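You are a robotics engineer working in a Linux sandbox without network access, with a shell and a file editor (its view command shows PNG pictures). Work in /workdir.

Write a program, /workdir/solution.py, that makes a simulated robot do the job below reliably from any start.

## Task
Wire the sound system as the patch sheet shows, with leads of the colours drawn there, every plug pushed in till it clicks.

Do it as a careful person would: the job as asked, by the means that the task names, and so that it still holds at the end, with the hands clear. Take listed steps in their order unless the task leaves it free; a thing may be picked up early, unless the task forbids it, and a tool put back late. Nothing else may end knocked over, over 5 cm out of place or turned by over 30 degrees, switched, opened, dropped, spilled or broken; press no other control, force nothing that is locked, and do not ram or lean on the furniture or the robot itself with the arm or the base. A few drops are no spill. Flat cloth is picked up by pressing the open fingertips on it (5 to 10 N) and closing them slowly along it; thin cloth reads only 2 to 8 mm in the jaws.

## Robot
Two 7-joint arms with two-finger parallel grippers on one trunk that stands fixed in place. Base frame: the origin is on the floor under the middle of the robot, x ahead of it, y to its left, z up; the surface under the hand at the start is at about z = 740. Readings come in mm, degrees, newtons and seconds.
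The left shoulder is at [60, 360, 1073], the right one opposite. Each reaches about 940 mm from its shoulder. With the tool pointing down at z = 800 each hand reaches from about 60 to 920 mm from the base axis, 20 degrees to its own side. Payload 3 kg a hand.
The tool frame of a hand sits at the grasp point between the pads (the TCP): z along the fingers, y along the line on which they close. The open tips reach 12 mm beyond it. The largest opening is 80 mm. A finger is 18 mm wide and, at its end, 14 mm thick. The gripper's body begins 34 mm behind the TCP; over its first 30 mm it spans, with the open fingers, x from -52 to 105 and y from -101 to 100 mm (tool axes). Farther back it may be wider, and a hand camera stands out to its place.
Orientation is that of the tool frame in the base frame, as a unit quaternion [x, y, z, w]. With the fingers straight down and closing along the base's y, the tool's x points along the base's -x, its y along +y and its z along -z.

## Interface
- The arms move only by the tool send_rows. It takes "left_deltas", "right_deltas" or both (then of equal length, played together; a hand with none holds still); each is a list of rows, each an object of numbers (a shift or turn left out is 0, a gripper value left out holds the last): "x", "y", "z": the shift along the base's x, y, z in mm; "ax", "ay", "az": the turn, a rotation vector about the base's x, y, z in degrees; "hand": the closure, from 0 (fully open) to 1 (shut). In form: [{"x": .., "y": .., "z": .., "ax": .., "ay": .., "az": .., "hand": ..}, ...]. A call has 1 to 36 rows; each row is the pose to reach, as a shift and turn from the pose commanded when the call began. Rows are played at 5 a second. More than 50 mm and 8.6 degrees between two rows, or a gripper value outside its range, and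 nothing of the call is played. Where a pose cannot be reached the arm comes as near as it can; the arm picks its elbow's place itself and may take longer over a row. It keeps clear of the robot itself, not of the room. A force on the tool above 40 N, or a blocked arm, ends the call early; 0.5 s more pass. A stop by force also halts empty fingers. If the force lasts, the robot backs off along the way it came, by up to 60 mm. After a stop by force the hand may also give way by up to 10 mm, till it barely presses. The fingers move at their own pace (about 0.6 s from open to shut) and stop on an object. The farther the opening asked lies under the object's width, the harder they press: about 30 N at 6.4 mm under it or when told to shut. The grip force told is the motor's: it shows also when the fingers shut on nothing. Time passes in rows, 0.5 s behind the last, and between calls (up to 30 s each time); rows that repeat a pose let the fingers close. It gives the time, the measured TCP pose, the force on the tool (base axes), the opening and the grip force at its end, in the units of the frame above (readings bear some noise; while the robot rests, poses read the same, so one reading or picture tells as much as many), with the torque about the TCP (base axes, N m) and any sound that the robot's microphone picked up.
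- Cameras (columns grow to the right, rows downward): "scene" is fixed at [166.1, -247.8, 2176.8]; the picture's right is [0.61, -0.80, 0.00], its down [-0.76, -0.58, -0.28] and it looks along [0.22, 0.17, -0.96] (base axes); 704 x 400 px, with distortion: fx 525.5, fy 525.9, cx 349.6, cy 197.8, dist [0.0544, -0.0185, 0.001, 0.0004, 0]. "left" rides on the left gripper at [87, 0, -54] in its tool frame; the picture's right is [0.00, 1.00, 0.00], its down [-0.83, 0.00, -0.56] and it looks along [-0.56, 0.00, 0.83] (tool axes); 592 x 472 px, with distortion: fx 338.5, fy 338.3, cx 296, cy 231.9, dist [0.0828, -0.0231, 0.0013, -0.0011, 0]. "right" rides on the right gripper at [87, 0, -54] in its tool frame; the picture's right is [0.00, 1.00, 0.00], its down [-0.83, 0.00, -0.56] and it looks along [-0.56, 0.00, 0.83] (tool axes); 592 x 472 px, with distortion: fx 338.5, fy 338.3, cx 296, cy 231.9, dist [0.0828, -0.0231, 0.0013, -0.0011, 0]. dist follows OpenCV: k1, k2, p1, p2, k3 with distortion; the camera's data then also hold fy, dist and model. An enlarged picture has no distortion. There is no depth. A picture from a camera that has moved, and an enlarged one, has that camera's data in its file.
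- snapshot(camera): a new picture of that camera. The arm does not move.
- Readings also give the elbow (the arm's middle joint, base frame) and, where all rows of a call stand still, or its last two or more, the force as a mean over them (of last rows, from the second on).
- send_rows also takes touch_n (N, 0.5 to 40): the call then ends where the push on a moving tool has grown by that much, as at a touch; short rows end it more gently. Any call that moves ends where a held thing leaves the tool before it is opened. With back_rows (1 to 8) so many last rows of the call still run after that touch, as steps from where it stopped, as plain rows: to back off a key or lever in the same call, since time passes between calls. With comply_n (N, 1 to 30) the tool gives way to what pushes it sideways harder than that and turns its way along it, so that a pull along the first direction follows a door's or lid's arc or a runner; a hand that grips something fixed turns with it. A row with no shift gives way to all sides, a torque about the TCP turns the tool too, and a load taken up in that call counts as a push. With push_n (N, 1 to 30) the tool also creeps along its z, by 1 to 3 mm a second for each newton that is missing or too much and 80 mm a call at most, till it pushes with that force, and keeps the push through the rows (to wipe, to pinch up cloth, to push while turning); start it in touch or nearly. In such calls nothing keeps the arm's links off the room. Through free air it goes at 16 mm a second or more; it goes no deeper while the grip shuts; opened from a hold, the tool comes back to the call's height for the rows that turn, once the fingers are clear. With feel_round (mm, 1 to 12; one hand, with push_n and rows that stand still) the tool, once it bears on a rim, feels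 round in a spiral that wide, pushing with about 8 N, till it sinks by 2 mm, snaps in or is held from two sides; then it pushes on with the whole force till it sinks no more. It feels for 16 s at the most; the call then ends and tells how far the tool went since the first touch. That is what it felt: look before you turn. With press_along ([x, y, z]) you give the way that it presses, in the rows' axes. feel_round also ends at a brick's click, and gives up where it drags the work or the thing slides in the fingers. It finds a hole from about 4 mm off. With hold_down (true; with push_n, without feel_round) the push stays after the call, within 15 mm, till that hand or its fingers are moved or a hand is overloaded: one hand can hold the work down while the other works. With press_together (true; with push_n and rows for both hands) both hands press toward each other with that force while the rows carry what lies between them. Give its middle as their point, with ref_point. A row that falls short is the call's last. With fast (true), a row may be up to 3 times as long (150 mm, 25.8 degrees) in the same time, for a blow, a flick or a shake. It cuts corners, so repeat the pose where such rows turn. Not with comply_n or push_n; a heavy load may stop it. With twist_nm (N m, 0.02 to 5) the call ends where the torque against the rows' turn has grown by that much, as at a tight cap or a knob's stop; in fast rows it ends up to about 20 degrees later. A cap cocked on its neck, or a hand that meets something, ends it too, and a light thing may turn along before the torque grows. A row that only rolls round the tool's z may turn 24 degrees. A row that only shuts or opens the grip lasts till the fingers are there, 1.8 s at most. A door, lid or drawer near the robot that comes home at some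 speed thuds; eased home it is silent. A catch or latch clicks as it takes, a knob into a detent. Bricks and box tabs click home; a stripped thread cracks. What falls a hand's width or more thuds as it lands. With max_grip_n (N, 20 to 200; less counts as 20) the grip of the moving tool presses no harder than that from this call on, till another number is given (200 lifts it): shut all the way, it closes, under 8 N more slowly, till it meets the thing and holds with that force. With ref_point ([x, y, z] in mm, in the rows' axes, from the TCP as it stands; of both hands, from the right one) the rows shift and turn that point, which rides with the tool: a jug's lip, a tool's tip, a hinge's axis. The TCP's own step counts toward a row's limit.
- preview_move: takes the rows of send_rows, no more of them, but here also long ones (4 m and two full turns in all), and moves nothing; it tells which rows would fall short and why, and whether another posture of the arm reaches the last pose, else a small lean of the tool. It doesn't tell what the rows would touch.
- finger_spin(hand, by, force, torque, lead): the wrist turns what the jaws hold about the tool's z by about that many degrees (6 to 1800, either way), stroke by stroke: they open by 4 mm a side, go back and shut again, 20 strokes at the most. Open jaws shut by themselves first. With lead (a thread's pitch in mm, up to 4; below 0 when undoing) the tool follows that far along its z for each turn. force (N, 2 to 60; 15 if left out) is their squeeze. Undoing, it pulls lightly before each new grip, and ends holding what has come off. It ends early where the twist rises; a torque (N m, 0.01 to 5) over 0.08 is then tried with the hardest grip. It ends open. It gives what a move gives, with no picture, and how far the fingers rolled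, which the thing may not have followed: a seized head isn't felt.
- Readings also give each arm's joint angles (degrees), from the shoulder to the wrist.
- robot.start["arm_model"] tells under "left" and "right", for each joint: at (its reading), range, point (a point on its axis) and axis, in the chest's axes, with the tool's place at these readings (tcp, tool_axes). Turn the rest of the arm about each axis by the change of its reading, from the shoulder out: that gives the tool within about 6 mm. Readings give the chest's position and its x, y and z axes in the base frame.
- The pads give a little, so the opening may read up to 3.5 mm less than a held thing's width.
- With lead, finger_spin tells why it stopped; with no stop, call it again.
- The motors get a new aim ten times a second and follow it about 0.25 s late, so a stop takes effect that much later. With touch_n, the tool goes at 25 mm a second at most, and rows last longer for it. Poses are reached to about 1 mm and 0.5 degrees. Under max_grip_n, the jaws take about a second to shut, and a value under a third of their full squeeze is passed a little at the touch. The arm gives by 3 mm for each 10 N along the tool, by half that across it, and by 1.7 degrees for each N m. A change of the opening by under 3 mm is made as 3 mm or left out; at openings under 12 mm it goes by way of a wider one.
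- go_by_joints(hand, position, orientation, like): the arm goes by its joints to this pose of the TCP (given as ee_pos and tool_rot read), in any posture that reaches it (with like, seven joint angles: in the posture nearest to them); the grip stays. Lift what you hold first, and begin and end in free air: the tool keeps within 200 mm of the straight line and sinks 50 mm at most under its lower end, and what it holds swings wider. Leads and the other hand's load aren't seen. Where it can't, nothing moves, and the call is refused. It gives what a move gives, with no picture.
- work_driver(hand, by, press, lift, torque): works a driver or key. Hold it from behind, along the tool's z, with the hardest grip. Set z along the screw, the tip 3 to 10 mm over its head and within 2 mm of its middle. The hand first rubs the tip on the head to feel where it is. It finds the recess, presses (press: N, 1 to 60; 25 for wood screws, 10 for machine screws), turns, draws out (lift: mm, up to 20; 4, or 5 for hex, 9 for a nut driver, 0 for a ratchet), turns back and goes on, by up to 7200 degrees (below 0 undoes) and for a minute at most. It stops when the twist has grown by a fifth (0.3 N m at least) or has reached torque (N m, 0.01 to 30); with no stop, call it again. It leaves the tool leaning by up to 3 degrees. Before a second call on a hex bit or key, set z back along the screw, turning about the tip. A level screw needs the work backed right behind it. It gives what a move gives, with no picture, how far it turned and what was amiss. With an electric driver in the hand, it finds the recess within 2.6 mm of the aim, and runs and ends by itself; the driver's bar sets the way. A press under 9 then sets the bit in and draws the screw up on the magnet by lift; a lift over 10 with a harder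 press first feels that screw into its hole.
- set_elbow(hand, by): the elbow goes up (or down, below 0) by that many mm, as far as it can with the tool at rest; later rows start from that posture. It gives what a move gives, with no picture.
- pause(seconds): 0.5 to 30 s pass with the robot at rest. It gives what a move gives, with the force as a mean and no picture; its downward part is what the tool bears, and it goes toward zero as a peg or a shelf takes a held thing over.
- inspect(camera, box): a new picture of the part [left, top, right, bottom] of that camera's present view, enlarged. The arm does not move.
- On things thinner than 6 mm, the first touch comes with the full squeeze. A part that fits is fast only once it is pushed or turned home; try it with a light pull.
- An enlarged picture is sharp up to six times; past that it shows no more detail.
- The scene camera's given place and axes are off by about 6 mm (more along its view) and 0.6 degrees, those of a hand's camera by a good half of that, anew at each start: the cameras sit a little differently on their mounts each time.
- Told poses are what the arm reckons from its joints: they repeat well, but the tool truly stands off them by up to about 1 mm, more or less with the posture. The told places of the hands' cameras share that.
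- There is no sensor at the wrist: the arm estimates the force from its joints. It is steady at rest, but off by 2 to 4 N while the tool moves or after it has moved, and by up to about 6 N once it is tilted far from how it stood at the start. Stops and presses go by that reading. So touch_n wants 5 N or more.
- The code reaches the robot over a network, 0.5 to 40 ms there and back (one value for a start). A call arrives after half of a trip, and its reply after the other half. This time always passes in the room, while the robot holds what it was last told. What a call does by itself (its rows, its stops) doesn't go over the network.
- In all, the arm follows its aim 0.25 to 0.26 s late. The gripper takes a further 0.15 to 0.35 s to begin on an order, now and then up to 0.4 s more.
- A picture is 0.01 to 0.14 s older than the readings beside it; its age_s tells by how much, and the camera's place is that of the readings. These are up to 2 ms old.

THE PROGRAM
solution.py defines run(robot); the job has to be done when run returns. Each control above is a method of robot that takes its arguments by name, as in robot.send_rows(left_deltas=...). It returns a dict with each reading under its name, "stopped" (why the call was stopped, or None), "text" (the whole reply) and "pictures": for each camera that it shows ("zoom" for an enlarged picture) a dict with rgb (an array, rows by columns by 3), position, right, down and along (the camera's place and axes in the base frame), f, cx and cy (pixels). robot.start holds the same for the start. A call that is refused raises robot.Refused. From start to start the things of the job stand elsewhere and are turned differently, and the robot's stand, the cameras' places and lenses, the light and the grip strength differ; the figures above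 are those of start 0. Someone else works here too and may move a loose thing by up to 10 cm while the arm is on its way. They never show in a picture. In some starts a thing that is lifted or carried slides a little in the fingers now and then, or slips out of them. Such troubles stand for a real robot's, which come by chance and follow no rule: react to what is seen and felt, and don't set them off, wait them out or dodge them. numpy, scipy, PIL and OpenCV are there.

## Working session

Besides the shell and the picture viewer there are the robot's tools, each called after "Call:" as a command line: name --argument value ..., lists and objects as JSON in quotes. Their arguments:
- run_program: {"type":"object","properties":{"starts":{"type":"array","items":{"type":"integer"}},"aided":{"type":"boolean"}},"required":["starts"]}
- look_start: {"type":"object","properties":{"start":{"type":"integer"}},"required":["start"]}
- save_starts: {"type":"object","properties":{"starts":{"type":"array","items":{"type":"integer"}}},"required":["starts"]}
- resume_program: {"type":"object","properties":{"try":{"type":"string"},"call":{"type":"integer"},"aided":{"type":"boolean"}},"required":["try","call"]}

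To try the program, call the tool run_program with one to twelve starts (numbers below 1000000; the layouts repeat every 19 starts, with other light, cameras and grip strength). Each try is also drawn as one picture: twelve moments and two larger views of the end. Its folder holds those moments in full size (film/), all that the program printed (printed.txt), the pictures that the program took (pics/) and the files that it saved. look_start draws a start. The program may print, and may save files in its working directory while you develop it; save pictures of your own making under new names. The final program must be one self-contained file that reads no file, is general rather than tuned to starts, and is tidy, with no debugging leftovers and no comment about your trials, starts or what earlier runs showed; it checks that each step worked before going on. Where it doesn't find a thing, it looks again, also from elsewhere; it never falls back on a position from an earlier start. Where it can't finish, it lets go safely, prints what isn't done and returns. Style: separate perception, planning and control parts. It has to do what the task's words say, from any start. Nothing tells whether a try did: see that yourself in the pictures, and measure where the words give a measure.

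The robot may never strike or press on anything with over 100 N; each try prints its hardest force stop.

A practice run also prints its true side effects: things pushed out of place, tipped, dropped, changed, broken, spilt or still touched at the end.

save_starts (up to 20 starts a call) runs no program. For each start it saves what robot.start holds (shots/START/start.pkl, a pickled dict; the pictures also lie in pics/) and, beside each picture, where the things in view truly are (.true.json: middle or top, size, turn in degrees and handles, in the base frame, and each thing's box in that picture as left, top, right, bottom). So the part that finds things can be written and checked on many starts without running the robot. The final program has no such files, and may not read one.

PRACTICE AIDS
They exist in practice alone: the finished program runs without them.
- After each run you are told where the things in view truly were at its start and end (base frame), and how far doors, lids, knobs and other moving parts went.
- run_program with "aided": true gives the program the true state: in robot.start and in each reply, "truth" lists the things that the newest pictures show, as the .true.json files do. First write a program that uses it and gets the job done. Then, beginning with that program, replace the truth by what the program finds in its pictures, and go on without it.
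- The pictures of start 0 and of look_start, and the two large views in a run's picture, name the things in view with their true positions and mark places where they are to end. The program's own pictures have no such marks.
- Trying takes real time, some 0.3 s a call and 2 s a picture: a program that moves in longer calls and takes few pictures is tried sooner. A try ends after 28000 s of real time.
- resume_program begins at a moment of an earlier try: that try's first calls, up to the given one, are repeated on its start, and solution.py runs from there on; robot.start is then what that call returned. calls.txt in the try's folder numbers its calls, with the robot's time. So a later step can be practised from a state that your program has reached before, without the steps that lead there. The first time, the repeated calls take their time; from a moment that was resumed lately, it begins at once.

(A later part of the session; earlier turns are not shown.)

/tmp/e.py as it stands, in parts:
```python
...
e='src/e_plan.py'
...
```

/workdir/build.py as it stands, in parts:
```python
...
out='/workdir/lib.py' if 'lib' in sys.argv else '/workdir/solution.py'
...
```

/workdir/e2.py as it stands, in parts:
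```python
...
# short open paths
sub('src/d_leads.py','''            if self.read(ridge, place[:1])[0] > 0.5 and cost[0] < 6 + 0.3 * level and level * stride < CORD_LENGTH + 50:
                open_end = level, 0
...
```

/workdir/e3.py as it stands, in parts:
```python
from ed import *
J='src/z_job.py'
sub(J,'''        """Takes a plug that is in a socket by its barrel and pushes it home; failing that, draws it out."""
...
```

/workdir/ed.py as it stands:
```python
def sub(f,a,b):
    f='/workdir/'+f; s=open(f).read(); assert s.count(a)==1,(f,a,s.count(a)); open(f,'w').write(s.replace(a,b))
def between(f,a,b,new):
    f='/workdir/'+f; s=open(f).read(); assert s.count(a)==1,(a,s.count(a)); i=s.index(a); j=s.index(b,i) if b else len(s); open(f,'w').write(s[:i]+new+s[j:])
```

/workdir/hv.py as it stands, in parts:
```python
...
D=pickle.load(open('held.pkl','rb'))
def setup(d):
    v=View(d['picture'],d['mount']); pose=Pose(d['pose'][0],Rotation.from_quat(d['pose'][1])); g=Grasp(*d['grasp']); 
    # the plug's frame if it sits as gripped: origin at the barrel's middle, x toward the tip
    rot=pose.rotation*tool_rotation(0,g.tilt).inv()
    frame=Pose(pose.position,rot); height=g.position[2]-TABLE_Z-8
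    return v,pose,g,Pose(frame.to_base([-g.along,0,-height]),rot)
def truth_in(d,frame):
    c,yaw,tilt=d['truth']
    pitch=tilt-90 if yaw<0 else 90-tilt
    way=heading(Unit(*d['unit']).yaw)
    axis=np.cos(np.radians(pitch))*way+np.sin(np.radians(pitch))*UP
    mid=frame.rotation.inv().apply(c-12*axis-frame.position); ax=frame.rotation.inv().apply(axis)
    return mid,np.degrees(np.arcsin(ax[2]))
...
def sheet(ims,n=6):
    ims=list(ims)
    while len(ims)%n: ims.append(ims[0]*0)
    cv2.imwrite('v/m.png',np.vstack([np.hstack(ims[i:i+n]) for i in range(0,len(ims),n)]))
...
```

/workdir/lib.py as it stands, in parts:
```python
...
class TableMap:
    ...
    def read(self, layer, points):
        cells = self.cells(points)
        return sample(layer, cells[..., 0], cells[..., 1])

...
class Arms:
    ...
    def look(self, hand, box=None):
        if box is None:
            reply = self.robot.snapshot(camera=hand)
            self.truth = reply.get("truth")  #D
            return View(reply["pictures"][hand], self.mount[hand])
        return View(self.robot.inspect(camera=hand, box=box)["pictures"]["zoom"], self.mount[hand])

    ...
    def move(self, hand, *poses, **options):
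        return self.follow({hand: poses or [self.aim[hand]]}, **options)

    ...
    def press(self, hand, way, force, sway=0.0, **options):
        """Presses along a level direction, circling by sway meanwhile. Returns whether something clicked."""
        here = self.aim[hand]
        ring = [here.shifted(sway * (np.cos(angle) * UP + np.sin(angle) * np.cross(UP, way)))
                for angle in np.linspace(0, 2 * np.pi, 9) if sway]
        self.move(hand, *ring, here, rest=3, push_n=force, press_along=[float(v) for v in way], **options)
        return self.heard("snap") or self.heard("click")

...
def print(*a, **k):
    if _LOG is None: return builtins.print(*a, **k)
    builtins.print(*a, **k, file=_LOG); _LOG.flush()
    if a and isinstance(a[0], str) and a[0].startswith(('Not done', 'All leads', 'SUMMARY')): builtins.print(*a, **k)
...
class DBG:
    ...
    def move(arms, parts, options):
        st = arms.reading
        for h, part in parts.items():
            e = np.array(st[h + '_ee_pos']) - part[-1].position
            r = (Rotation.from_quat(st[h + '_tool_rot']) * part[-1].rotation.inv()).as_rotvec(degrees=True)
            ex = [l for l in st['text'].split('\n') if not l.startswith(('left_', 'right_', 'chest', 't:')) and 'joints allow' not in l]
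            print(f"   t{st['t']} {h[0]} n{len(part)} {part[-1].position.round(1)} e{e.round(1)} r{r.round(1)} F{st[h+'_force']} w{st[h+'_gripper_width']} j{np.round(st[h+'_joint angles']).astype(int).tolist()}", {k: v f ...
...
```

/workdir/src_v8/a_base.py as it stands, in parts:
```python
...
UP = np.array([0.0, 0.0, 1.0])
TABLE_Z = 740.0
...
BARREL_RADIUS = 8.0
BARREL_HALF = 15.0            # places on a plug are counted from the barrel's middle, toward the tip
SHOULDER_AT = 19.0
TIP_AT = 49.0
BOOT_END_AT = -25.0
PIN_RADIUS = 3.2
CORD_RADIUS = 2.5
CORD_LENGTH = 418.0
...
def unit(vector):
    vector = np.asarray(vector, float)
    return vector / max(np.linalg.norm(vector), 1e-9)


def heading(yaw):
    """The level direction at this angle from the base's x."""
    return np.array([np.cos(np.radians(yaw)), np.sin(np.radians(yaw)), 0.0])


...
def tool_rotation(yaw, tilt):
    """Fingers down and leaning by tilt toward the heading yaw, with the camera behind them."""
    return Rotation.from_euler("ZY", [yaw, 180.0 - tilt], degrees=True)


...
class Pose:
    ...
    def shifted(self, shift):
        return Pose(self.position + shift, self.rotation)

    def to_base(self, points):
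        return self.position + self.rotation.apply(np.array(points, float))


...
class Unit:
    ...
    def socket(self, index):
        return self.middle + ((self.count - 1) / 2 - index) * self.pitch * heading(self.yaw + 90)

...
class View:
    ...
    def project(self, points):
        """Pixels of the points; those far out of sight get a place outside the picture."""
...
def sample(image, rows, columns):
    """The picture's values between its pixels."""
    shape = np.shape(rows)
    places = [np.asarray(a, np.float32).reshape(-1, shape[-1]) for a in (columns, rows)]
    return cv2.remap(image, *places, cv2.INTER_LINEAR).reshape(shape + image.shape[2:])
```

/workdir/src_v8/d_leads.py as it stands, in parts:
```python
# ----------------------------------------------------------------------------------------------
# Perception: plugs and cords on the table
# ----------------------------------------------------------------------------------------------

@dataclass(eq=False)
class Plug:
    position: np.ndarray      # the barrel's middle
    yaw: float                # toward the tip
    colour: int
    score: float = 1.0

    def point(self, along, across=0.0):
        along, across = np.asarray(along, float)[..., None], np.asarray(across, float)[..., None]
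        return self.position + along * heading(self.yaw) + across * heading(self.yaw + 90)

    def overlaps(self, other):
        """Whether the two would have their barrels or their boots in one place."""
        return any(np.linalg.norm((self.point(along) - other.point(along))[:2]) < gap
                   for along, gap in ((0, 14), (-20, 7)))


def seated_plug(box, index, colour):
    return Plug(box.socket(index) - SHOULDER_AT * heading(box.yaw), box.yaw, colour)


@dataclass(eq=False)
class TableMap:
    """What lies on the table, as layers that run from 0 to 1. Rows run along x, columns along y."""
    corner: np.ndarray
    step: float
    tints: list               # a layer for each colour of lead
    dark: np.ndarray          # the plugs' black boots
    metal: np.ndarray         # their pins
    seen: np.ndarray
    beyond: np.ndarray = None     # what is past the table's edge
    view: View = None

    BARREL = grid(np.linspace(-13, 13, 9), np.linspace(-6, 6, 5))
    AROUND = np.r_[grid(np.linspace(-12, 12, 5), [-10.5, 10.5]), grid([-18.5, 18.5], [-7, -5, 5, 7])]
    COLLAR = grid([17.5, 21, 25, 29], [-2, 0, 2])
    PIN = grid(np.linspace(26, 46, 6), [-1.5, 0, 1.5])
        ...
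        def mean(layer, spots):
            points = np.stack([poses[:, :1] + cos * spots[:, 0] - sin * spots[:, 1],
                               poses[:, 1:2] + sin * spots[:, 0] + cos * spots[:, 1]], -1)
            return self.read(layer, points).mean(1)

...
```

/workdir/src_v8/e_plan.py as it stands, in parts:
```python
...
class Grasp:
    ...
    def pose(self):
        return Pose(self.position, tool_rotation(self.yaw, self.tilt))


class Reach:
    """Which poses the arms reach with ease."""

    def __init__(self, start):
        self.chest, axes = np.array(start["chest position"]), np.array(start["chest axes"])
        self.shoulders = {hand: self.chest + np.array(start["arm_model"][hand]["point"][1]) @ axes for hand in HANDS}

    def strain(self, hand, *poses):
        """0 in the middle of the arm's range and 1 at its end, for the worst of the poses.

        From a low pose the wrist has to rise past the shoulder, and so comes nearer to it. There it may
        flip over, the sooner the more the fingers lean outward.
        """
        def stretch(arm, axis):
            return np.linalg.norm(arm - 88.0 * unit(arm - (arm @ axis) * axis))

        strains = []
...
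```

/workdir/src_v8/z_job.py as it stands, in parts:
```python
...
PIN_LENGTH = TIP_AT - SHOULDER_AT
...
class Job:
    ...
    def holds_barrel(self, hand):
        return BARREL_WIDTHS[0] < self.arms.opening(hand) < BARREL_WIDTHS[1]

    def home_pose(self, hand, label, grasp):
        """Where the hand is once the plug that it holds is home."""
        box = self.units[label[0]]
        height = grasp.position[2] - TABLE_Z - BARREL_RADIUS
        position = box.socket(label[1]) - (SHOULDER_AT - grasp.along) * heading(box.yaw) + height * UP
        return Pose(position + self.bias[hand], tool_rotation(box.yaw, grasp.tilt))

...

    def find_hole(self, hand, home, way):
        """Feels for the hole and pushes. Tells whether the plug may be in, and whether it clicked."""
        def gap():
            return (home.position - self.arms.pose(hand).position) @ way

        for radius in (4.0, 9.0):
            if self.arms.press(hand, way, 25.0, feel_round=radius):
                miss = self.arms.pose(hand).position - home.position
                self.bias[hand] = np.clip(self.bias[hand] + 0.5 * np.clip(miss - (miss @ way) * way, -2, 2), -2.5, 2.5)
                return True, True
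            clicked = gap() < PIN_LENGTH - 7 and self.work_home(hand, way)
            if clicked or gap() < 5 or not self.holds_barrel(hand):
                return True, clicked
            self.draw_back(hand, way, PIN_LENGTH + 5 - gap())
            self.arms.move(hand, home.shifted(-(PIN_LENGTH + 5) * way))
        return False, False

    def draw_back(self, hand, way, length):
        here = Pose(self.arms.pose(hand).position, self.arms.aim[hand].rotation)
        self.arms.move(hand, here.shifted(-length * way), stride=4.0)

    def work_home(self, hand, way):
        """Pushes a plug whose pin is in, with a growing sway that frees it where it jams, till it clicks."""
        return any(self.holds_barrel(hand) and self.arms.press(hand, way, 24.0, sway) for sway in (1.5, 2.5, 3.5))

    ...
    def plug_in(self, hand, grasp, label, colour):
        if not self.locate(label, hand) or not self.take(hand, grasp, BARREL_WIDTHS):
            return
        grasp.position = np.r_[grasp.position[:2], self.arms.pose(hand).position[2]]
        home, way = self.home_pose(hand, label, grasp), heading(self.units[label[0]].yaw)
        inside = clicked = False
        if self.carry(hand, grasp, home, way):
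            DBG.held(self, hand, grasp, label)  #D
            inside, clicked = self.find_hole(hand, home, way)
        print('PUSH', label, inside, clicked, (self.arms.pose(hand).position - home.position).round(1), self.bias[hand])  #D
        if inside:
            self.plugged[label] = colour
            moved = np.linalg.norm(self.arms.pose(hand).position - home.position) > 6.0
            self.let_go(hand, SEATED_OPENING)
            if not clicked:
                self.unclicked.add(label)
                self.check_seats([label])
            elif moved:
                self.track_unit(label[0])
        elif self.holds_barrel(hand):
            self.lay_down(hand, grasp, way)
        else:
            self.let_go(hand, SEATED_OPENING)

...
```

View /workdir/v/m.png

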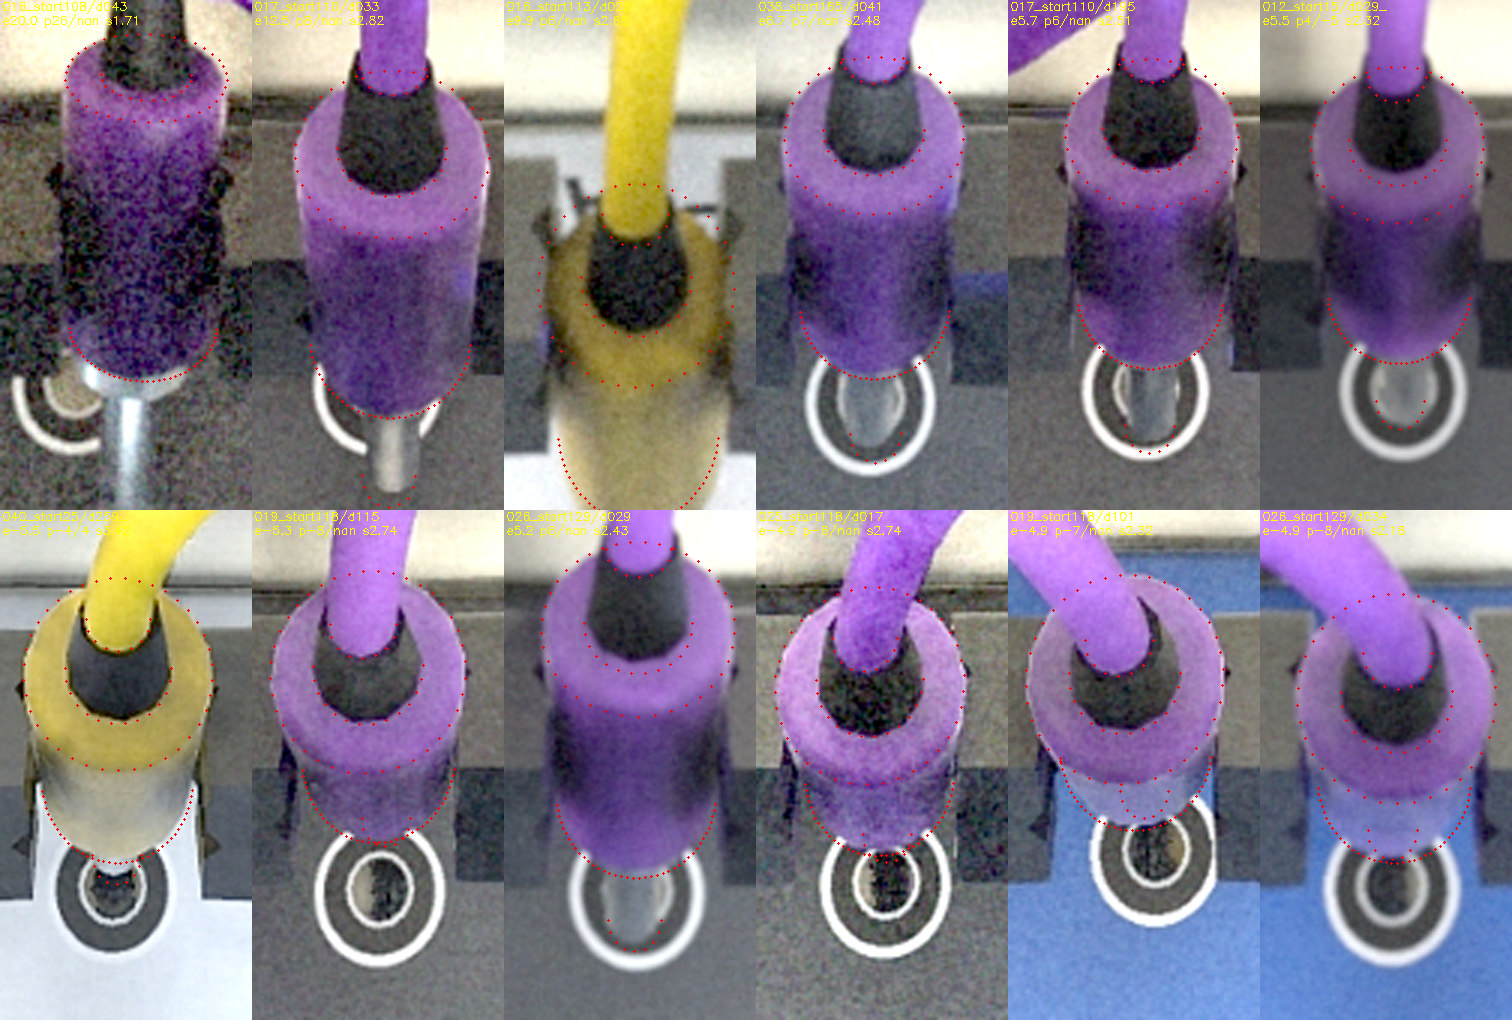

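```bash
cd /workdir && cat > t24.py <<'E'
import glob,re
for f in sorted(glob.glob('runs/040_*/log.txt')):
    close=None;fault=''
    L=open(f).read().split('\n')
    for i,l in enumerate(L):
        if l.startswith('CLOSE'): close=l; fault=''
        if l.startswith('GRASP'): gr=l
        if l.startswith('FAULT'): fault=l
        if l.startswith('HELD'):
            m=re.search(r"'tilt': (\d+)",l); e=[float(x) for x in re.search(r'\[(.*?)\]',l).group(1).split()]
            if abs(int(m.group(1))-90)>4 and not fault and max(map(abs,e))<20:
                push=next(x for x in L[i:] if x.startswith('PUSH'))
                print(f[5:16],l.split()[1],'held',m.group(1),e,'| lay',re.sub(r'array\(|\)','',close[6:])[:70],'| F',re.search(r'F\[.*?\]',L[i-1]).group(0),push[5:45])
E
python3 t24.py
```

```text
040_start19 40 held 85 [-1.2, -0.3, 0.4] | lay 39 [([519.0, -227.0, 748.0], -145.0, 85] | F F[-0.2, -1.2, -0.7] (1, 4) True True [ 2.2  0.3 -1. ] [-0.01
040_start21 53 held 100 [0.6, -0.2, 4.5] | lay 52 [([549.0, 165.0, 753.0], -64.0, 101] | F F[0.0, -2.0, 1.1] (1, 4) False False [-34.9   0.2   2.3] [
040_start21 60 held 101 [-0.8, -0.2, 5.5] | lay 59 [([518.0, 178.0, 753.0], -54.0, 101] | F F[1.0, 0.0, 3.2] (1, 4) False False [-33.7   1.6   1.2] [
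040_start21 63 held 102 [-0.6, -0.4, 5.2] | lay 62 [([519.0, 160.0, 753.0], -55.0, 101] | F F[0.0, -1.0, -0.1] (1, 4) False False [-33.6   0.8   1.3] [
040_start21 76 held 121 [5.7, 0.2, 14.4] | lay 75 [([567.0, -101.0, 748.0], -148.0, 90] | F F[-0.7, -2.0, 0.7] (3, 1) True False [ 9.2  0.1 -5.7] [0.  
040_start21 92 held 96 [-0.6, 0.4, 2.2] | lay 91 [([647.0, -202.0, 750.0], -108.0, 95] | F F[-2.5, -0.6, 0.2] (3, 1) True False [ 7.6  3.2 -4. ] [0.  
040_start21 115 held 98 [-1.6, 0.7, 3.5] | lay 114 [([594.0, -100.0, 751.0], -84.0, 97] | F F[-1.9, 0.6, -1.9] (3, 1) True False [ 7.3  3.7 -4.3] [0.  
040_start21 131 held 98 [0.9, 0.8, 3.6] | lay 130 [([643.0, -159.0, 752.0], -104.0, 99] | F F[-1.6, -0.6, 1.2] (3, 1) True False [ 6.9  2.2 -5.7] [0.  
040_start21 141 held 102 [-1.6, 0.0, 5.2] | lay 140 [([657.0, -172.0, 753.0], -110.0, 102] | F F[-1.1, -1.7, -0.4] (3, 1) True False [ 9.   4.5 -1. ] [0.  
040_start21 160 held 102 [-1.0, -0.7, 5.0] | lay 159 [([580.0, 98.0, 753.0], -68.0, 102] | F F[-0.2, -1.2, 3.7] (1, 4) False False [-34.4  -0.9   1. ] [
040_start21 163 held 97 [0.6, 1.1, 3.0] | lay 162 [([641.0, -100.0, 752.0], -75.0, 98] | F F[-3.6, -1.3, -0.8] (3, 1) True False [10.8 -4.  -7.3] [0.  
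040_start21 176 held 101 [3.0, 0.7, 4.8] | lay 175 [([552.0, -62.0, 753.0], -83.0, 101] | F F[-1.2, 0.3, 1.4] (3, 1) True False [ 5.2  0.7 -5.1] [0.  
040_start21 188 held 97 [0.3, 1.1, 3.1] | lay 187 [([654.0, -149.0, 751.0], -97.0, 98] | F F[-1.6, -0.9, -0.1] (3, 1) True False [ 9.1 -1.8 -6.7] [0.  
040_start21 202 held 103 [-0.5, 0.4, 7.2] | lay 201 [([656.0, -161.0, 753.0], -107.0, 103] | F F[-0.8, -2.3, -2.5] (3, 1) True False [15.3  0.8 -5.7] [0.  
040_start21 214 held 99 [-1.1, -0.0, 3.7] | lay 213 [([637.0, -114.0, 752.0], -94.0, 99] | F F[-2.6, -0.2, 0.0] (3, 1) True False [10.  -8.6 -4.3] [0.  
040_start21 224 held 105 [-0.7, 0.6, 7.2] | lay 223 [([656.0, -157.0, 753.0], -109.0, 103] | F F[-3.2, -0.1, -2.9] (3, 1) True False [13.9  2.  -3.9] [0.  
040_start21 233 held 98 [-0.7, 0.7, 3.3] | lay 232 [([657.0, -155.0, 752.0], -88.0, 98] | F F[-3.4, 0.3, 0.0] (3, 1) True False [10.7 -6.1  3. ] [0.  
040_start21 248 held 100 [-0.7, 0.2, 4.0] | lay 247 [([647.0, -215.0, 752.0], -112.0, 99] | F F[-1.6, 0.1, -0.2] (3, 1) True False [ 8.9 -4.  -7.2] [0.  
040_start21 260 held 101 [-0.2, 0.4, 5.0] | lay 259 [([658.0, -146.0, 753.0], -103.0, 103] | F F[-4.8, 0.6, -2.0] (3, 1) True False [11.8  6.9  0.8] [0.  
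040_start23 64 held 84 [2.2, -0.8, -0.3] | lay 63 [([396.0, -270.0, 748.0], 157.0, 84] | F F[1.4, -0.6, -1.4] (1, 5) True True [-2.9  0.2 -1.1] [-0.02
040_start25 34 held 97 [-2.1, -0.6, 3.4] | lay 33 [([556.0, -245.0, 751.0], -117.0, 97] | F F[1.6, -1.0, 0.5] (2, 1) True False [11.1 -1.5  2.1] [0. 0
040_start25 54 held 95 [-1.9, 0.1, 2.2] | lay 53 [([417.0, -210.0, 750.0], -151.0, 95] | F F[-0.2, -1.2, 0.3] (2, 1) True True [ 3.   0.3 -1.1] [-0.01
040_start25 78 held 100 [0.7, -0.3, 4.3] | lay 77 [([443.0, 42.0, 753.0], -36.0, 101] | F F[-0.4, -0.5, 0.5] (1, 2) True False [8.6 2.3 9.8] [ 0.    
040_start25 135 held 101 [-1.7, -0.7, 5.1] | lay 134 [([471.0, -130.0, 753.0], -108.0, 102] | F F[0.4, -2.5, 0.9] (2, 0) True False [14.5  3.9  2.8] [ 0. 
040_start25 155 held 99 [-2.3, -0.1, 4.7] | lay 154 [([459.0, 35.0, 752.0], -124.0, 100] | F F[0.4, -0.4, -0.8] (1, 2) False False [-36.3  -0.3   1.4] [
040_start25 164 held 99 [-0.8, -0.9, 4.2] | lay 163 [([291.0, -45.0, 751.0], 155.0, 98] | F F[1.3, -1.0, 0.8] (2, 0) False False [-35.1  -0.1   1.7] [
040_start25 169 held 101 [-0.6, -0.3, 5.3] | lay 168 [([291.0, -48.0, 753.0], 158.0, 101] | F F[-0.3, 0.2, -0.3] (2, 0) False False [-35.2  -0.5   0. ] [
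040_start25 172 held 101 [-0.4, 0.2, 5.1] | lay 171 [([291.0, -51.0, 753.0], 159.0, 101] | F F[-0.4, 0.2, 0.3] (2, 0) False False [-34.5   0.4   1.2] [
040_start25 175 held 101 [0.8, -0.4, 4.1] | lay 174 [([291.0, -58.0, 753.0], 159.0, 101] | F F[0.9, 0.0, 1.1] (2, 0) False False [-34.6   0.7   0.1] [
040_start25 180 held 104 [-1.0, -0.1, 6.2] | lay 179 [([292.0, -59.0, 753.0], 160.0, 101] | F F[0.1, -0.6, 0.4] (2, 0) False False [-35.1   0.2   0.9] [
040_start25 198 held 99 [1.0, -0.5, 4.0] | lay 197 [([472.0, 45.0, 752.0], -55.0, 98] | F F[0.0, 1.0, 1.1] (1, 2) True False [ 6.4 -1.4 -7.3] [ 0. 
040_start26 26 held 81 [-0.6, -0.3, 1.1] | lay 25 [([476.0, 143.0, 748.0], -17.0, 81] | F F[0.9, 2.5, 0.3] (1, 3) True True [-1.5 -6.4 -4. ] [-0.01
040_start28 121 held 81 [-3.2, 0.1, 0.7] | lay 120 [] | F F[-1.2, 1.2, 0.4] (1, 5) True True [ 3.5 -8.6 -2.2] [-0.03
040_start28 137 held 103 [0.1, -0.7, 5.4] | lay 136 [([649.0, -308.0, 754.0], -115.0, 103] | F F[-1.3, -0.1, 0.3] (3, 2) True False [12.9 -0.2  2.3] [-0.0
040_start28 163 held 85 [-0.6, -0.2, 0.3] | lay 162 [] | F F[-0.3, 0.7, -0.3] (1, 5) True True [1.1 0.9 0.9] [-0.04 -1
040_start28 201 held 82 [0.6, -0.0, 0.2] | lay 200 [([583.0, -25.0, 748.0], -48.0, 81] | F F[-0.3, 0.8, -0.3] (1, 5) True True [ 1.4 -0.5 -1. ] [-0.03
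040_start29 40 held 95 [-1.8, -0.2, 0.3] | lay 39 [([488.0, -114.0, 748.0], -94.0, 90] | F F[0.4, -0.6, -0.5] (3, 1) True True [ 1.4 -0.9  0.7] [-0.  
040_start31 20 held 83 [-1.4, 0.4, -0.1] | lay 19 [([429.0, 431.0, 748.0], -2.0, 82] | F F[0.1, 1.1, 0.7] (1, 0) True True [-1.1  9.  -2.8] [ 0.  
040_start32 8 held 106 [-2.4, 0.6, 6.2] | lay 7 [([658.0, 164.0, 754.0], -64.0, 104] | F F[0.8, -0.4, -0.9] (1, 1) True False [14.1 -1.2  4.7] [0. 0
040_start32 16 held 107 [-2.8, 0.1, 6.7] | lay 15 [([659.0, 159.0, 754.0], -64.0, 105] | F F[1.0, 0.6, -0.3] (1, 1) True False [13.8 -2.7 -0.3] [0. 0
040_start32 30 held 102 [-5.9, 0.1, 5.0] | lay 29 [([656.0, 127.0, 754.0], -123.0, 104] | F F[0.2, 0.6, -0.6] (1, 1) True False [ 8.1 -1.2 -5.3] [ 0. 
040_start32 41 held 104 [-4.9, -0.5, 6.3] | lay 40 [([656.0, 111.0, 754.0], -125.0, 104] | F F[0.7, 0.3, -0.2] (1, 1) True False [ 8.   5.5 -0.7] [ 0. 
040_start32 49 held 104 [-0.4, -0.5, 5.5] | lay 48 [([563.0, 111.0, 754.0], -151.0, 104] | F F[1.2, 0.8, -2.3] (1, 1) False False [-34.5   0.9   1.4] [
040_start32 119 held 104 [-3.9, -0.3, 6.1] | lay 118 [([569.0, 105.0, 754.0], -98.0, 105] | F F[0.6, 1.3, 0.0] (1, 1) False False [-35.2  -0.2   1.1] [
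040_start32 135 held 101 [0.1, -0.3, 4.5] | lay 134 [([576.0, 65.0, 753.0], -155.0, 102] | F F[1.1, -1.1, -0.6] (1, 1) True False [ 9.9  5.7 -0.6] [ 0. 
040_start32 146 held 103 [-1.1, -0.2, 5.0] | lay 145 [([581.0, 88.0, 754.0], -147.0, 104] | F F[1.0, 0.7, -0.1] (1, 1) False False [-35.    1.1   1.4] [
040_start32 151 held 102 [-2.2, -0.5, 4.9] | lay 150 [([566.0, 111.0, 753.0], -150.0, 101] | F F[1.2, 0.1, -1.2] (1, 1) False False [-33.9   0.8   1.9] [
040_start32 184 held 104 [-1.4, -0.0, 6.3] | lay 183 [([570.0, 109.0, 754.0], -138.0, 105] | F F[1.3, 0.3, -1.5] (1, 1) False False [-34.7   0.4  -0.7] [
040_start32 193 held 104 [-1.1, 0.3, 5.6] | lay 192 [([573.0, 106.0, 753.0], -134.0, 101] | F F[-0.3, 0.7, -1.5] (1, 1) False False [-35.   -1.    2.1] [
040_start36 8 held 97 [-2.4, 1.6, 0.2] | lay 7 [([539.0, 245.0, 748.0], -132.0, 90] | F F[-0.6, -0.3, -1.2] (1, 1) True True [4.5 0.7 1.3] [0.   0.9
040_start36 65 held 97 [-2.7, 0.8, 3.0] | lay 64 [([564.0, 20.0, 751.0], -128.0, 97] | F F[0.3, 0.4, -1.5] (2, 0) False False [-36.2  -0.3   0.5] [
040_start36 72 held 101 [-0.9, 0.9, 4.9] | lay 71 [([556.0, 12.0, 753.0], -141.0, 101] | F F[-1.0, 0.7, -2.4] (2, 0) False False [-34.6  -0.3   1. ] [
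040_start36 75 held 100 [-1.1, 1.1, 4.1] | lay 74 [([557.0, 11.0, 752.0], -142.0, 100] | F F[-1.0, 1.0, -1.1] (2, 0) False False [-34.9   0.5   0.8] [
040_start36 82 held 100 [-0.7, 1.8, 4.0] | lay 81 [([558.0, 10.0, 753.0], -140.0, 101] | F F[-1.1, 0.1, -2.1] (2, 0) False False [-35.7   1.3   0.9] [
040_start36 109 held 95 [-2.2, 0.4, 0.9] | lay 108 [([483.0, -176.0, 748.0], -174.0, 90] | F F[-2.3, 0.8, 1.2] (3, 2) True True [5.5 0.5 0.4] [0.01 1.2
```

```bash
cd /workdir && export OMP_NUM_THREADS=1 OPENBLAS_NUM_THREADS=1; python3 hfit.py truth rr=7.7 rb=4.0 rc=2.4 rf=7.6; python3 hfit.py truth rr=7.7 rb=4.2 rc=2.5 rf=7.7 xr=-15 xf=15;  python3 hfit.py truth rr=7.7 rb=4.0 rc=2.5 rf=7.7 xr=-15 xf=15 ps=0.006; python3 hfit.py truth rr=8 rb=4.0 rc=2.5 rf=8 xr=-14 xf=14 ps=0.006; cat mkexp.py ed.py; sed -n 140,200p src/e_plan.py
```

```text
['rr=7.7', 'rb=4.0', 'rc=2.4', 'rf=7.6'] 33
level 362 mean [-0.34  0.28  0.05  0.06] sd [1.4  1.14 0.62 0.49] tip [-2.56 -1.66 -0.96  0.14  1.    1.34  5.84] score [1.67 2.45 2.98]
tilted 96 mean [-0.4  -0.58  0.07  0.18] sd [1.52 1.02 0.77 1.95] tip [-5.05 -1.82 -0.78  0.16  2.05  5.    6.18] score [2.02 2.36 2.76]
['rr=7.7', 'rb=4.2', 'rc=2.5', 'rf=7.7', 'xr=-15', 'xf=15'] 25
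level 362 mean [ 1.71  0.26 -0.92  0.56] sd [1.49 1.13 0.69 0.54] tip [-3.35 -2.45 -1.55 -0.44  0.4   0.63  7.54] score [1.62 2.39 2.92]
tilted 96 mean [ 1.33 -0.58 -0.75  0.67] sd [1.87 1.01 0.83 2.07] tip [-5.55 -3.55 -1.08 -0.29  1.38  4.44  5.33] score [1.9  2.31 2.72]
['rr=7.7', 'rb=4.0', 'rc=2.5', 'rf=7.7', 'xr=-15', 'xf=15', 'ps=0.006'] 24
level 362 mean [ 0.99  0.26 -0.61  0.17] sd [1.38 1.13 0.62 0.47] tip [-3.36 -2.36 -1.55 -0.41  0.35  0.73  1.16] score [1.62 2.5  2.98]
tilted 96 mean [ 0.89 -0.61 -0.46  0.06] sd [1.72 1.02 0.84 2.15] tip [-5.65 -3.66 -1.23 -0.37  1.51  4.44  5.39] score [1.97 2.36 2.78]
['rr=8', 'rb=4.0', 'rc=2.5', 'rf=8', 'xr=-14', 'xf=14', 'ps=0.006'] 23
level 362 mean [ 0.98  0.28 -0.66  0.06] sd [1.29 1.13 0.59 0.44] tip [-3.36 -2.39 -1.71 -0.65  0.15  0.58  0.91] score [1.65 2.49 2.99]
tilted 96 mean [ 0.62 -0.59 -0.4   0.03] sd [1.55 1.01 0.8  2.04] tip [-5.75 -3.08 -1.29 -0.38  1.42  4.27  5.74] score [1.96 2.38 2.78]
import zlib,base64,sys,pickle,glob,numpy as np,subprocess
# mkexp.py RUN N [extra python for job] : resume with the state of dump N
run,n=sys.argv[1],int(sys.argv[2]); extra=sys.argv[3] if len(sys.argv)>3 else ''
d=pickle.load(open(glob.glob(f'/workdir/runs/{run}/d{n:03d}_*.pkl')[0],'rb'))
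start=int(run.split('start')[1])%19
st=pickle.load(open(f'/workdir/shots/{start}/start.pkl','rb'))
L=lambda a:np.asarray(a).tolist()
open('/workdir/t_exp.py','w').write(f'''

def run(robot):
    import zlib, base64
    robot.start.setdefault("arm_model", {st["arm_model"]!r})
    job = Job(robot)
    job.row = Row(np.array({L(d['row'][0])}), {float(d['row'][1])})
    job.units = [Unit(np.array(m), y, c, p) for m, y, c, p in {[(L(m),float(y),c,float(p)) for m,y,c,p in d['units']]}]
    job.arms.mount = {{h: np.array(m) for h, m in {({h:L(m) for h,m in d['mounts'].items()})}.items()}}
    job.sheet = Sheet([3, 6, 3, 3], {[float(h) for h in d['hues']]}, [Link(0, ((0, 1), (1, 0))), Link(0, ((0, 2), (1, 1))), Link(1, ((1, 2), (2, 0))), Link(1, ((1, 3), (2, 1))), Link(2, ((1, 4), (3, 1))), Link(2, ((1, 5), (3, 2)))])
    job.plugged = {d['plugged']!r}
    job.arms.rise({d['hand']!r}, CLEAR_Z + 100)
    job.row.depth = 350.0
    job.tops = pickle.loads(zlib.decompress(base64.b64decode({base64.b64encode(zlib.compress(pickle.dumps([t.astype(np.float16) for t in d['tops']]))).decode()!r})))
    job.tops = [t.astype(np.float32) for t in job.tops]
    {extra}
    for _ in range(2):
        for colour in range(3):
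            job.wire(colour)
        unsure = job.check_seats(list(job.plugged))
        if not job.faults([]):
            break
    DBG.end(job)
    job.stand_clear()
    print("Not done", job.faults(unsure))
    DBG.finish()
''')
subprocess.run(['python3','build.py','t_exp.py'],cwd='/workdir')
print('call', [l.split()[0] for l in open(f'/workdir/runs/{run}/calls.txt') if l[0].isdigit() and float(l.split()[1])<=d['t']+0.01][-1])
def sub(f,a,b):
    f='/workdir/'+f; s=open(f).read(); assert s.count(a)==1,(f,a,s.count(a)); open(f,'w').write(s.replace(a,b))
def between(f,a,b,new):
    f='/workdir/'+f; s=open(f).read(); assert s.count(a)==1,(a,s.count(a)); i=s.index(a); j=s.index(b,i) if b else len(s); open(f,'w').write(s[:i]+new+s[j:])
        pushed = self._under_fingers(grasp, ~stuck) + self._areas(grasp, everything, load)[0]
        if pushed < 5:
            return blocked
        shifts = grid(np.arange(-96.0, 31.0, 6.0), np.arange(-60.0, 61.0, 6.0))
        raised = height > hover - 6
        covering = everything if self._areas(grasp, ~raised, load)[0] > 5 else raised
        left = (self._areas(grasp, raised, (-14, 15, 18), shifts)
                + self._areas(grasp, covering, (0, length + 3, 11), shifts))
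        for k in np.argsort(left + 0.3 * np.linalg.norm(shifts, axis=1))[:25]:
            gate = shifts[k, 0] * heading(grasp.yaw) + shifts[k, 1] * heading(grasp.yaw + 90)
            if (self.row.before(grasp.position + gate + length * heading(grasp.yaw)) > 12
                    and not meets_units(grasp.pose().shifted(gate + 4 * UP), 16.0, self.units, self.plugged)):
                grasp.gate, grasp.hover = gate, hover
                return blocked + left[k]
        return blocked + pushed

    def barrel_grasp(self, reaches):
        """The best grasp of the barrel and the area of what is in its way, or (None, inf).

        The fingers may stand askew, since they turn the plug into line as they close.
        """
        options, height = [], self.points[:, 2]
        for along, tilt, skew, opening in itertools.product((-2, -5, -8, 2), (12, 16), range(-28, 29, 7), (35, 28, 23)):
            grasp = Grasp(np.r_[self.plug.point(along)[:2], BARREL_GRIP_Z], self.plug.yaw + skew, tilt, opening, along)
            fits = opening > 20 + 0.42 * abs(skew) and (abs(skew) < 15 or abs(along) < 3)
            if self.lies_flat and fits and reaches(grasp):
                area = self._under_fingers(grasp, height < 21) + 0.02 * self._under_fingers(grasp, height >= 21)
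                options.append((area + (abs(along + 2) + abs(skew) + abs(28 - opening)) / 3 + (tilt - 12) / 2, grasp))
        for _, grasp in sorted(options, key=lambda option: option[0]):
            if not meets_units(grasp.pose(), grasp.opening, self.units, self.plugged):
                return grasp, self._find_gate(grasp, 18.0, TIP_AT - grasp.along + 2)
        return None, np.inf

    def _holds(self):
        """Where the pin or the cord may be held: the place on the lead and in space, its yaws, and its clear views."""
        for along in (35.0, 42.0) if self.lies_flat else ():
            yield along, np.r_[self.plug.point(along)[:2], PIN_RADIUS], self.plug.yaw, 3
        for k in range(3, min(len(self.cord) - 4, 75), 2):
            tangent, views = unit(self.cord[k - 3] - self.cord[k + 3]), self.clear_views[k - 2:k + 3].min()
            if views > 1 and abs(tangent[2]) < 0.55:
                yield BOOT_END_AT - 4.0 * k, self.cord[k], yaw_of(tangent), views

    def fetch_grasps(self, reach):
        """The grasps of the pin or cord with nothing else that low under the fingers, each with its clear views."""
        for along, spot, yaw, views in self._holds():
            position = np.r_[spot[:2], max(CORD_GRIP_Z, TABLE_Z + spot[2] + 3.0 + 8.0 * (spot[2] < 9))]
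            for skew in (0, 180, -25, 25, 155, 205):
                grasp = Grasp(position, wrap(yaw + skew), 4.0, CORD_OPENING + 8 * bool(skew % 180), along)
                if (reach.reaches(grasp.pose()) and self._under_fingers(grasp, self.points[:, 2] < spot[2] + 11.5) < 6
                        and not meets_units(grasp.pose(), grasp.opening, self.units, self.plugged)):
                    yield grasp, views
                    break

    def _lift(self, grasp):
        """How high the fingertips may take the cord: over the other cords, unless one of them lies across it."""
        line = np.r_[self.plug.point(np.arange(TIP_AT, BOOT_END_AT, -4.0)) - TABLE_Z * UP + 6 * UP, self.cord]
        line = line[np.abs(TIP_AT - 4.0 * np.arange(len(line)) - grasp.along) < 110]
        others = self.points[np.abs(self.along - grasp.along) > 160]
        gaps, nearest = cKDTree(line[:, :2]).query(others[:, :2])
        covered = np.sum((gaps < 4) & (others[:, 2] > line[nearest, 2] + 3)) > 10
        return grasp.position[2] - TABLE_Z - FINGERTIP + 9.0 if covered else SOCKET_HEIGHT + 4.0
```

```bash
cd /workdir && python3 - <<'E'
from ed import *
s=open('src/d_leads.py').read().rstrip('\n')
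s+='''


# ----------------------------------------------------------------------------------------------
# Perception: the plug in the hand
# ----------------------------------------------------------------------------------------------

def held_plug(view, frame, hue):
    """How the plug between the fingers is shifted, and pitched nose up, from the frame in which it should lie.

    Its outlines tell: the barrel's two rims, and where the black boot meets the barrel and the cord.
    """
    tone = np.log(cv2.GaussianBlur(view.rgb.astype(np.float32), (0, 0), 1.0) + 4.0)
    tint = cv2.cvtColor(np.float32([[[hue, 1, 1]]]), cv2.COLOR_HSV2RGB)[0, 0]
    tint = unit(tint - tint.mean())
    top, sides = np.linspace(-1, 1, 9), np.r_[90:141:10, -90:-141:-10]

    def contrast(seats, along, radius, angles):
        """The tone inside a circle round the plug less that outside it, at these angles from its top."""
        left, up = ((radius + np.array([[-0.5], [0.5]])) * f(np.radians(angles)) for f in (np.sin, np.cos))
        cos, sin = (f(np.radians(seats[:, 3, None, None])) for f in (np.cos, np.sin))
        circle = np.stack(np.broadcast_arrays(along * cos - up * sin, left, along * sin + up * cos), -1)
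        pixels = view.project(frame.position + (seats[:, None, None, :3] + circle) @ frame.rotation.as_matrix().T)
        tones = sample(tone, pixels[..., 1], pixels[..., 0])
        return tones[:, 0] - tones[:, 1]

    def score(seats):
        rim, front = BARREL_HALF - 0.7, contrast(seats, BARREL_HALF - 0.7, BARREL_RADIUS - 0.4, 56 * top)
        edges = (contrast(seats, -rim, BARREL_RADIUS - 0.3, sides), -contrast(seats, -BARREL_HALF, BOOT_RADIUS, 90 * top),
                 contrast(seats, BOOT_END_AT, CORD_RADIUS, 70 * top))
        shown = (sum(np.tanh(2 * edge @ tint).mean(1) for edge in edges) + 0.3 * np.tanh(4 * front @ tint).mean(1)
                 + 0.9 * np.tanh(2 * np.linalg.norm(front, axis=-1)).mean(1))
        return shown - 0.006 * (seats[:, 0] + 1) ** 2 - np.maximum(0.005 * seats[:, 3], -0.02 * seats[:, 3])

    seats = np.array([(ahead, left, up + 0.15 * pitch, pitch) for ahead in (-6, -1, 4) for left in (-1, 0, 1)
                      for up in np.arange(-5.0, 5.1, 0.5) for pitch in np.arange(-15.0, 34.0, 1.5)])
    steps = [[1.5, 0, -0.7, 0], [0, 0.4, 0, 0], [0, 0, 0.3, 0], [0, 0, 0.15, 1.0]]
    moves = np.array(list(itertools.product((0, -1, 1), repeat=4))) @ steps
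    for size in (1.0, 1.0, 0.5, 0.5, 0.0):
        scores = score(seats)
        seats = (seats[np.argsort(-scores)[:12], None] + size * moves).reshape(-1, 4)
    held_plug.stat = seats[0].round(1), round(float(scores.max()), 2)  #D
    return (seats[0, :3], seats[0, 3]) if scores.max() > 1.5 else (np.zeros(3), 0.0)


'''
open('src/d_leads.py','w').write(s)
sub('src/d_leads.py','''        rim, front = BARREL_HALF - 0.7, contrast(seats, BARREL_HALF - 0.7, BARREL_RADIUS - 0.4, 56 * top)
        edges = (contrast(seats, -rim, BARREL_RADIUS - 0.3, sides), -contrast(seats, -BARREL_HALF, BOOT_RADIUS, 90 * top),
                 contrast(seats, BOOT_END_AT, CORD_RADIUS, 70 * top))
''','''        front = contrast(seats, BARREL_HALF - BEVEL, BARREL_RADIUS - BEVEL / 2, 56 * top)
        edges = (contrast(seats, BEVEL - BARREL_HALF, BARREL_RADIUS - BEVEL / 2, sides),
                 -contrast(seats, -BARREL_HALF, BOOT_RADIUS, 90 * top),
                 contrast(seats, BOOT_END_AT, CORD_RADIUS, 70 * top))
''')
sub('src/a_base.py','''PIN_RADIUS = 3.2
''','''BEVEL = 0.7                   # of the barrel's rims
BOOT_RADIUS = 4.0
PIN_RADIUS = 3.2
''')
sub('src/e_plan.py','''        return Pose(self.position, tool_rotation(self.yaw, self.tilt))

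''','''        return Pose(self.position, tool_rotation(self.yaw, self.tilt))

    def height(self):
        """Of the TCP over the barrel's axis."""
        return self.position[2] - TABLE_Z - BARREL_RADIUS

    def barrel_frame(self, pose):
        """Where the barrel should be while the hand is at this pose, with x toward the tip."""
        level = Pose(pose.position, pose.rotation * tool_rotation(0.0, self.tilt).inv())
        return Pose(level.to_base([-self.along, 0.0, -self.height()]), level.rotation)

    def corrected(self, shift, pitch):
        """What the grasp comes to if the barrel is so shifted and pitched from that frame. Trifles are left out."""
        if abs(shift[2] + TIP_AT * np.sin(np.radians(pitch))) < 2.5 and abs(pitch) < 4.0 and abs(shift[0]) < 5.0:
            return self
        along, _, height = Rotation.from_euler("y", pitch, degrees=True).apply([self.along, 0.0, self.height()] - shift)
        return replace(self, position=self.position + (height - self.height()) * UP, tilt=self.tilt - pitch, along=along)

''')
sub('src/z_job.py','''        height = grasp.position[2] - TABLE_Z - BARREL_RADIUS
        position = box.socket(label[1]) - (SHOULDER_AT - grasp.along) * heading(box.yaw) + height * UP
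''','''        position = box.socket(label[1]) - (SHOULDER_AT - grasp.along) * heading(box.yaw) + grasp.height() * UP
''')
between('src/z_job.py','    def find_hole(','    def draw_back(','''    def find_hole(self, hand, grasp, label, colour):
        """Aims the plug as it sits in the fingers, feels for the hole and pushes.

        Tells whether the plug may be in, and whether it clicked. A hand that has to lean back for a plug's
        pitch would meet the unit before that is home. It only sets the plug in, to be gripped anew.
        """
        def gap():
            return (home.position - self.arms.pose(hand).position) @ way

        way = heading(self.units[label[0]].yaw)
        for radius in (4.0, 9.0):
            frame = grasp.barrel_frame(self.arms.pose(hand))
            held = grasp.corrected(*held_plug(self.arms.look(hand), frame, self.sheet.hues[colour]))
            print('SEEN', *held_plug.stat, held is not grasp and ('CORRECTED', round(held.tilt, 1), round(held.along, 1), round(held.height(), 1)))  #D
            home, cramped = self.home_pose(hand, label, held), held.tilt < 6.0
            if held.tilt < -6.0 or not self.arms.move(hand, home.shifted(-(PIN_LENGTH + 5) * way), touch_n=12.0):
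                break
            if self.arms.press(hand, way, 10.0 if cramped else 25.0, feel_round=radius):
                miss = self.arms.pose(hand).position - home.position
                self.bias[hand] = np.clip(self.bias[hand] + 0.5 * np.clip(miss - (miss @ way) * way, -2, 2), -2.5, 2.5)
                return True, True
            print('   gap', gap())  #D
            clicked = not cramped and gap() < PIN_LENGTH - 7 and self.work_home(hand, way)
            if clicked or gap() < (14.0 if cramped else 5.0) or not self.holds_barrel(hand):
                return True, clicked
            self.draw_back(hand, way, PIN_LENGTH + 5 - gap())
        return False, False

''')
sub('src/z_job.py','self.find_hole(hand, home, way)','self.find_hole(hand, grasp, label, colour)')
E
python3 build.py lib && cat > t25.py <<'E'
from hv import *
import multiprocessing as mp,time
def one(d):
    v,pose,g,fr=setup(d); f2=g.barrel_frame(pose); assert np.allclose(f2.position,fr.position)
    s,p=held_plug(v,f2,d['hues'][d['colour']]); t=np.r_[truth_in(d,fr)] if d['truth'] is not None else np.full(4,np.nan)
    return np.r_[s,p,held_plug.stat[1],0,0,0,0,t,g.corrected(s,p) is not g]
cv2.setNumThreads(1)
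t0=time.process_time(); one(D[0]); print(time.process_time()-t0)
I=[i for i,d in enumerate(D) if d['truth'] is not None or '040_' not in d['f']]
with mp.Pool(2) as p: R=np.array(p.map(one,[D[i] for i in I]))
pickle.dump((I,R),open('hfit.pkl','wb'))
tip = lambda a: a[:, 2] + 49 * np.sin(np.radians(a[:, 3]))
T = R[~np.isnan(R[:, 9])]; e = T[:, :4] - T[:, 9:13]; et = tip(T[:, :4]) - tip(T[:, 9:])
for name, m in (('level', np.abs(T[:, 12]) < 2), ('tilted', np.abs(T[:, 12]) >= 2)):
    print(name, m.sum(), 'mean', np.median(e[m], 0), 'sd', e[m].std(0), 'tip', np.percentile(et[m], [0, 1, 5, 50, 95, 99, 100]), 'score', np.percentile(T[m, 4], [0, 5, 50]),'corrected',T[m,13].sum())
U=R[np.isnan(R[:,9])]; print('unaided',len(U),'corrected',U[:,13].sum(),np.percentile(U[:,4],[0,1,5,50])); print(U[U[:,13]>0][:,:5])
E
OMP_NUM_THREADS=1 OPENBLAS_NUM_THREADS=1 python3 t25.py; ./ev.sh 040_start32 | head -22 | cut -c1-170
```

```text
0.15968108700000005
level 362 mean [-0.27  0.28 -0.09  0.17] sd [1.33 1.14 0.62 0.51] tip [-2.56 -1.71 -0.95  0.06  0.95  1.37  6.99] score [1.65 2.48 2.99] corrected 1.0
tilted 96 mean [-0.45 -0.58  0.09  0.17] sd [1.44 1.02 0.78 1.98] tip [-5.1  -2.26 -0.65  0.17  2.02  4.95  6.09] score [2.   2.38 2.79] corrected 91.0
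unaided 1046 corrected 46.0 [1.8  2.17 2.34 2.87]
[[-6.75 -0.4  -1.27  1.5   2.7 ]
 [-0.25  1.6   1.9  -4.    2.29]
 [-2.25  0.2  -0.55  6.    2.51]
 [-8.25 -0.2  -1.98  3.5   2.01]
 [-0.25  1.6  -1.15 25.    1.8 ]
 [-0.25 -0.4   0.25  4.    2.87]
 [-2.5  -1.    0.57  3.5   3.46]
 [-2.5   1.4   1.02  3.5   2.61]
 [-3.    1.6   1.5  -6.    2.28]
 [-3.25  1.2   2.12 -6.5   2.31]
 [ 4.    0.4   5.28  5.5   2.81]
 [-0.25  0.6   0.4   3.    3.53]
 [-0.25  0.2   0.32  4.5   3.51]
 [-4.75  1.2   7.08  6.5   2.84]
 [-0.25  1.4   1.02  5.5   2.64]
 [-3.25  1.6   1.27  3.5   2.73]
 [-5.25 -0.8   0.6   0.    2.84]
 [-5.25 -1.    0.43  0.5   2.76]
 [-2.5  -0.4   1.97 -7.5   2.4 ]
 [-1.   -0.4   1.25 -4.    2.26]
 [-4.75 -0.4   1.68 -7.5   2.68]
 [-1.75 -1.   -0.4   4.    3.62]
 [-9.   -0.4  -0.22  0.5   2.21]
 [ 1.    1.8  -0.38  4.5   2.32]
 [-2.5  -0.6   1.5  -7.    2.74]
 [ 1.75  2.2   0.57  2.5   3.49]
 [-2.5   0.6   0.77  2.5   3.46]
 [-3.    0.4   0.92  5.5   2.43]
 [-1.75  0.8   2.5  -8.    2.26]
 [-1.   -0.6   0.25  3.    3.06]
 [ 1.75 -1.    5.38 -5.5   3.14]
 [-0.25 -1.2   2.13 -4.5   2.07]
 [-2.5   0.4   0.02  3.5   2.92]
 [-1.    1.2  -0.48  3.5   3.61]
 [-3.25 -1.6   0.37 -3.5   3.42]
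 [-3.75 -0.2   1.27  3.5   2.77]
 [-1.75 -0.4   0.3   3.    2.67]
 [-0.25 -0.4   0.52  2.5   3.52]
 [-1.   -1.2   4.4  -8.    2.28]
 [-2.5  -0.8   1.37  6.5   2.56]
 [-1.75  0.    0.25  4.    3.59]
 [-4.    1.4   1.4   3.    2.58]
 [-1.75 -0.4   0.95  2.    3.66]
 [-0.25 -0.4   1.   -4.    2.39]
 [-3.   -0.4   1.55  3.    2.44]
 [-2.5   0.   -0.48  3.5   3.56]]
DEPTH 350.0
SCAN 1 0 [] [(609, 370, -3, 1.74), (573, 154, 11, 1.71), (605, 303, -4, 1.68), (562, 222, 8, 1.67)] -> [([0, 2], 2.8, 420), ([3, 1], 3.2, 416)] 20.0
STEP 0 (1, 1) left [573. 154. 746.] 11 0.3 stuck 0
CLOSE 2 [([582.0, 157.0, 748.0], -81.0, 90)]
GRASP 0 True [0.4 0.4 0. ] -3 1.61 0 G([571.57, 154.43, 754.5 ] y8.0 t12, o28 a-2 h0.0, ([0., 0., 0.]))
FAULT slide [ 5.1 -0.   2.2] -7.1
HELD 3 [-2.8  0.6  1.7] {'size': [16.0, 16.0, 74.0], 'yaw': -90.0, 'tilt': 97, 'foot_top_z': [777.0, 802.0]}
PUSH (1, 1) True False [ 3.6 -0.5 -6.4] [0. 0. 0.]
SEATS {(1, 1): None}
SEATS {(1, 1): None}
SCAN 6 0 [] [(590, 250, 45, 1.74), (609, 370, -5, 1.72), (605, 302, -4, 1.67), (650, 157, 22, 1.5)] -> [([3, 0], 2.8, 416), ([2, 1], 2.7, 420)] 20.0
STEP 0 (1, 1) left [650. 157. 746.] 22 0.3 stuck 1
CLOSE 7 [([658.0, 164.0, 754.0], -64.0, 104)]
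GRASP 0 True [-0.2  1.7  0. ] 5 1.37 -14 G([642.43, 155.37, 754.5 ] y13.1 t12, o28 a-8 h0.0, ([0., 0., 0.]))
HELD 8 [-2.4  0.6  6.2] {'size': [16.0, 16.0, 74.0], 'yaw': -88.0, 'tilt': 106, 'foot_top_z': [774.0, 811.0]}
PUSH (1, 1) True False [14.1 -1.2  4.7] [0. 0. 0.]
SEATS {(1, 1): None}
SEATS {(1, 1): None}
SCAN 11 0 [] [(594, 260, 50, 1.71), (609, 370, -4, 1.68), (605, 302, -5, 1.67), (651, 152, 27, 1.48)] -> [([0, 3], 2.9, 420), ([1, 2], 2.8, 420)] 20.0
STEP 0 (1, 1) left [651. 152. 746.] 27 0.3 stuck 2
CLOSE 12 [([659.0, 159.0, 754.0], -64.0, 105)]
GRASP inf True [0.1 1.6 0. ] 5 1.43 None None
```

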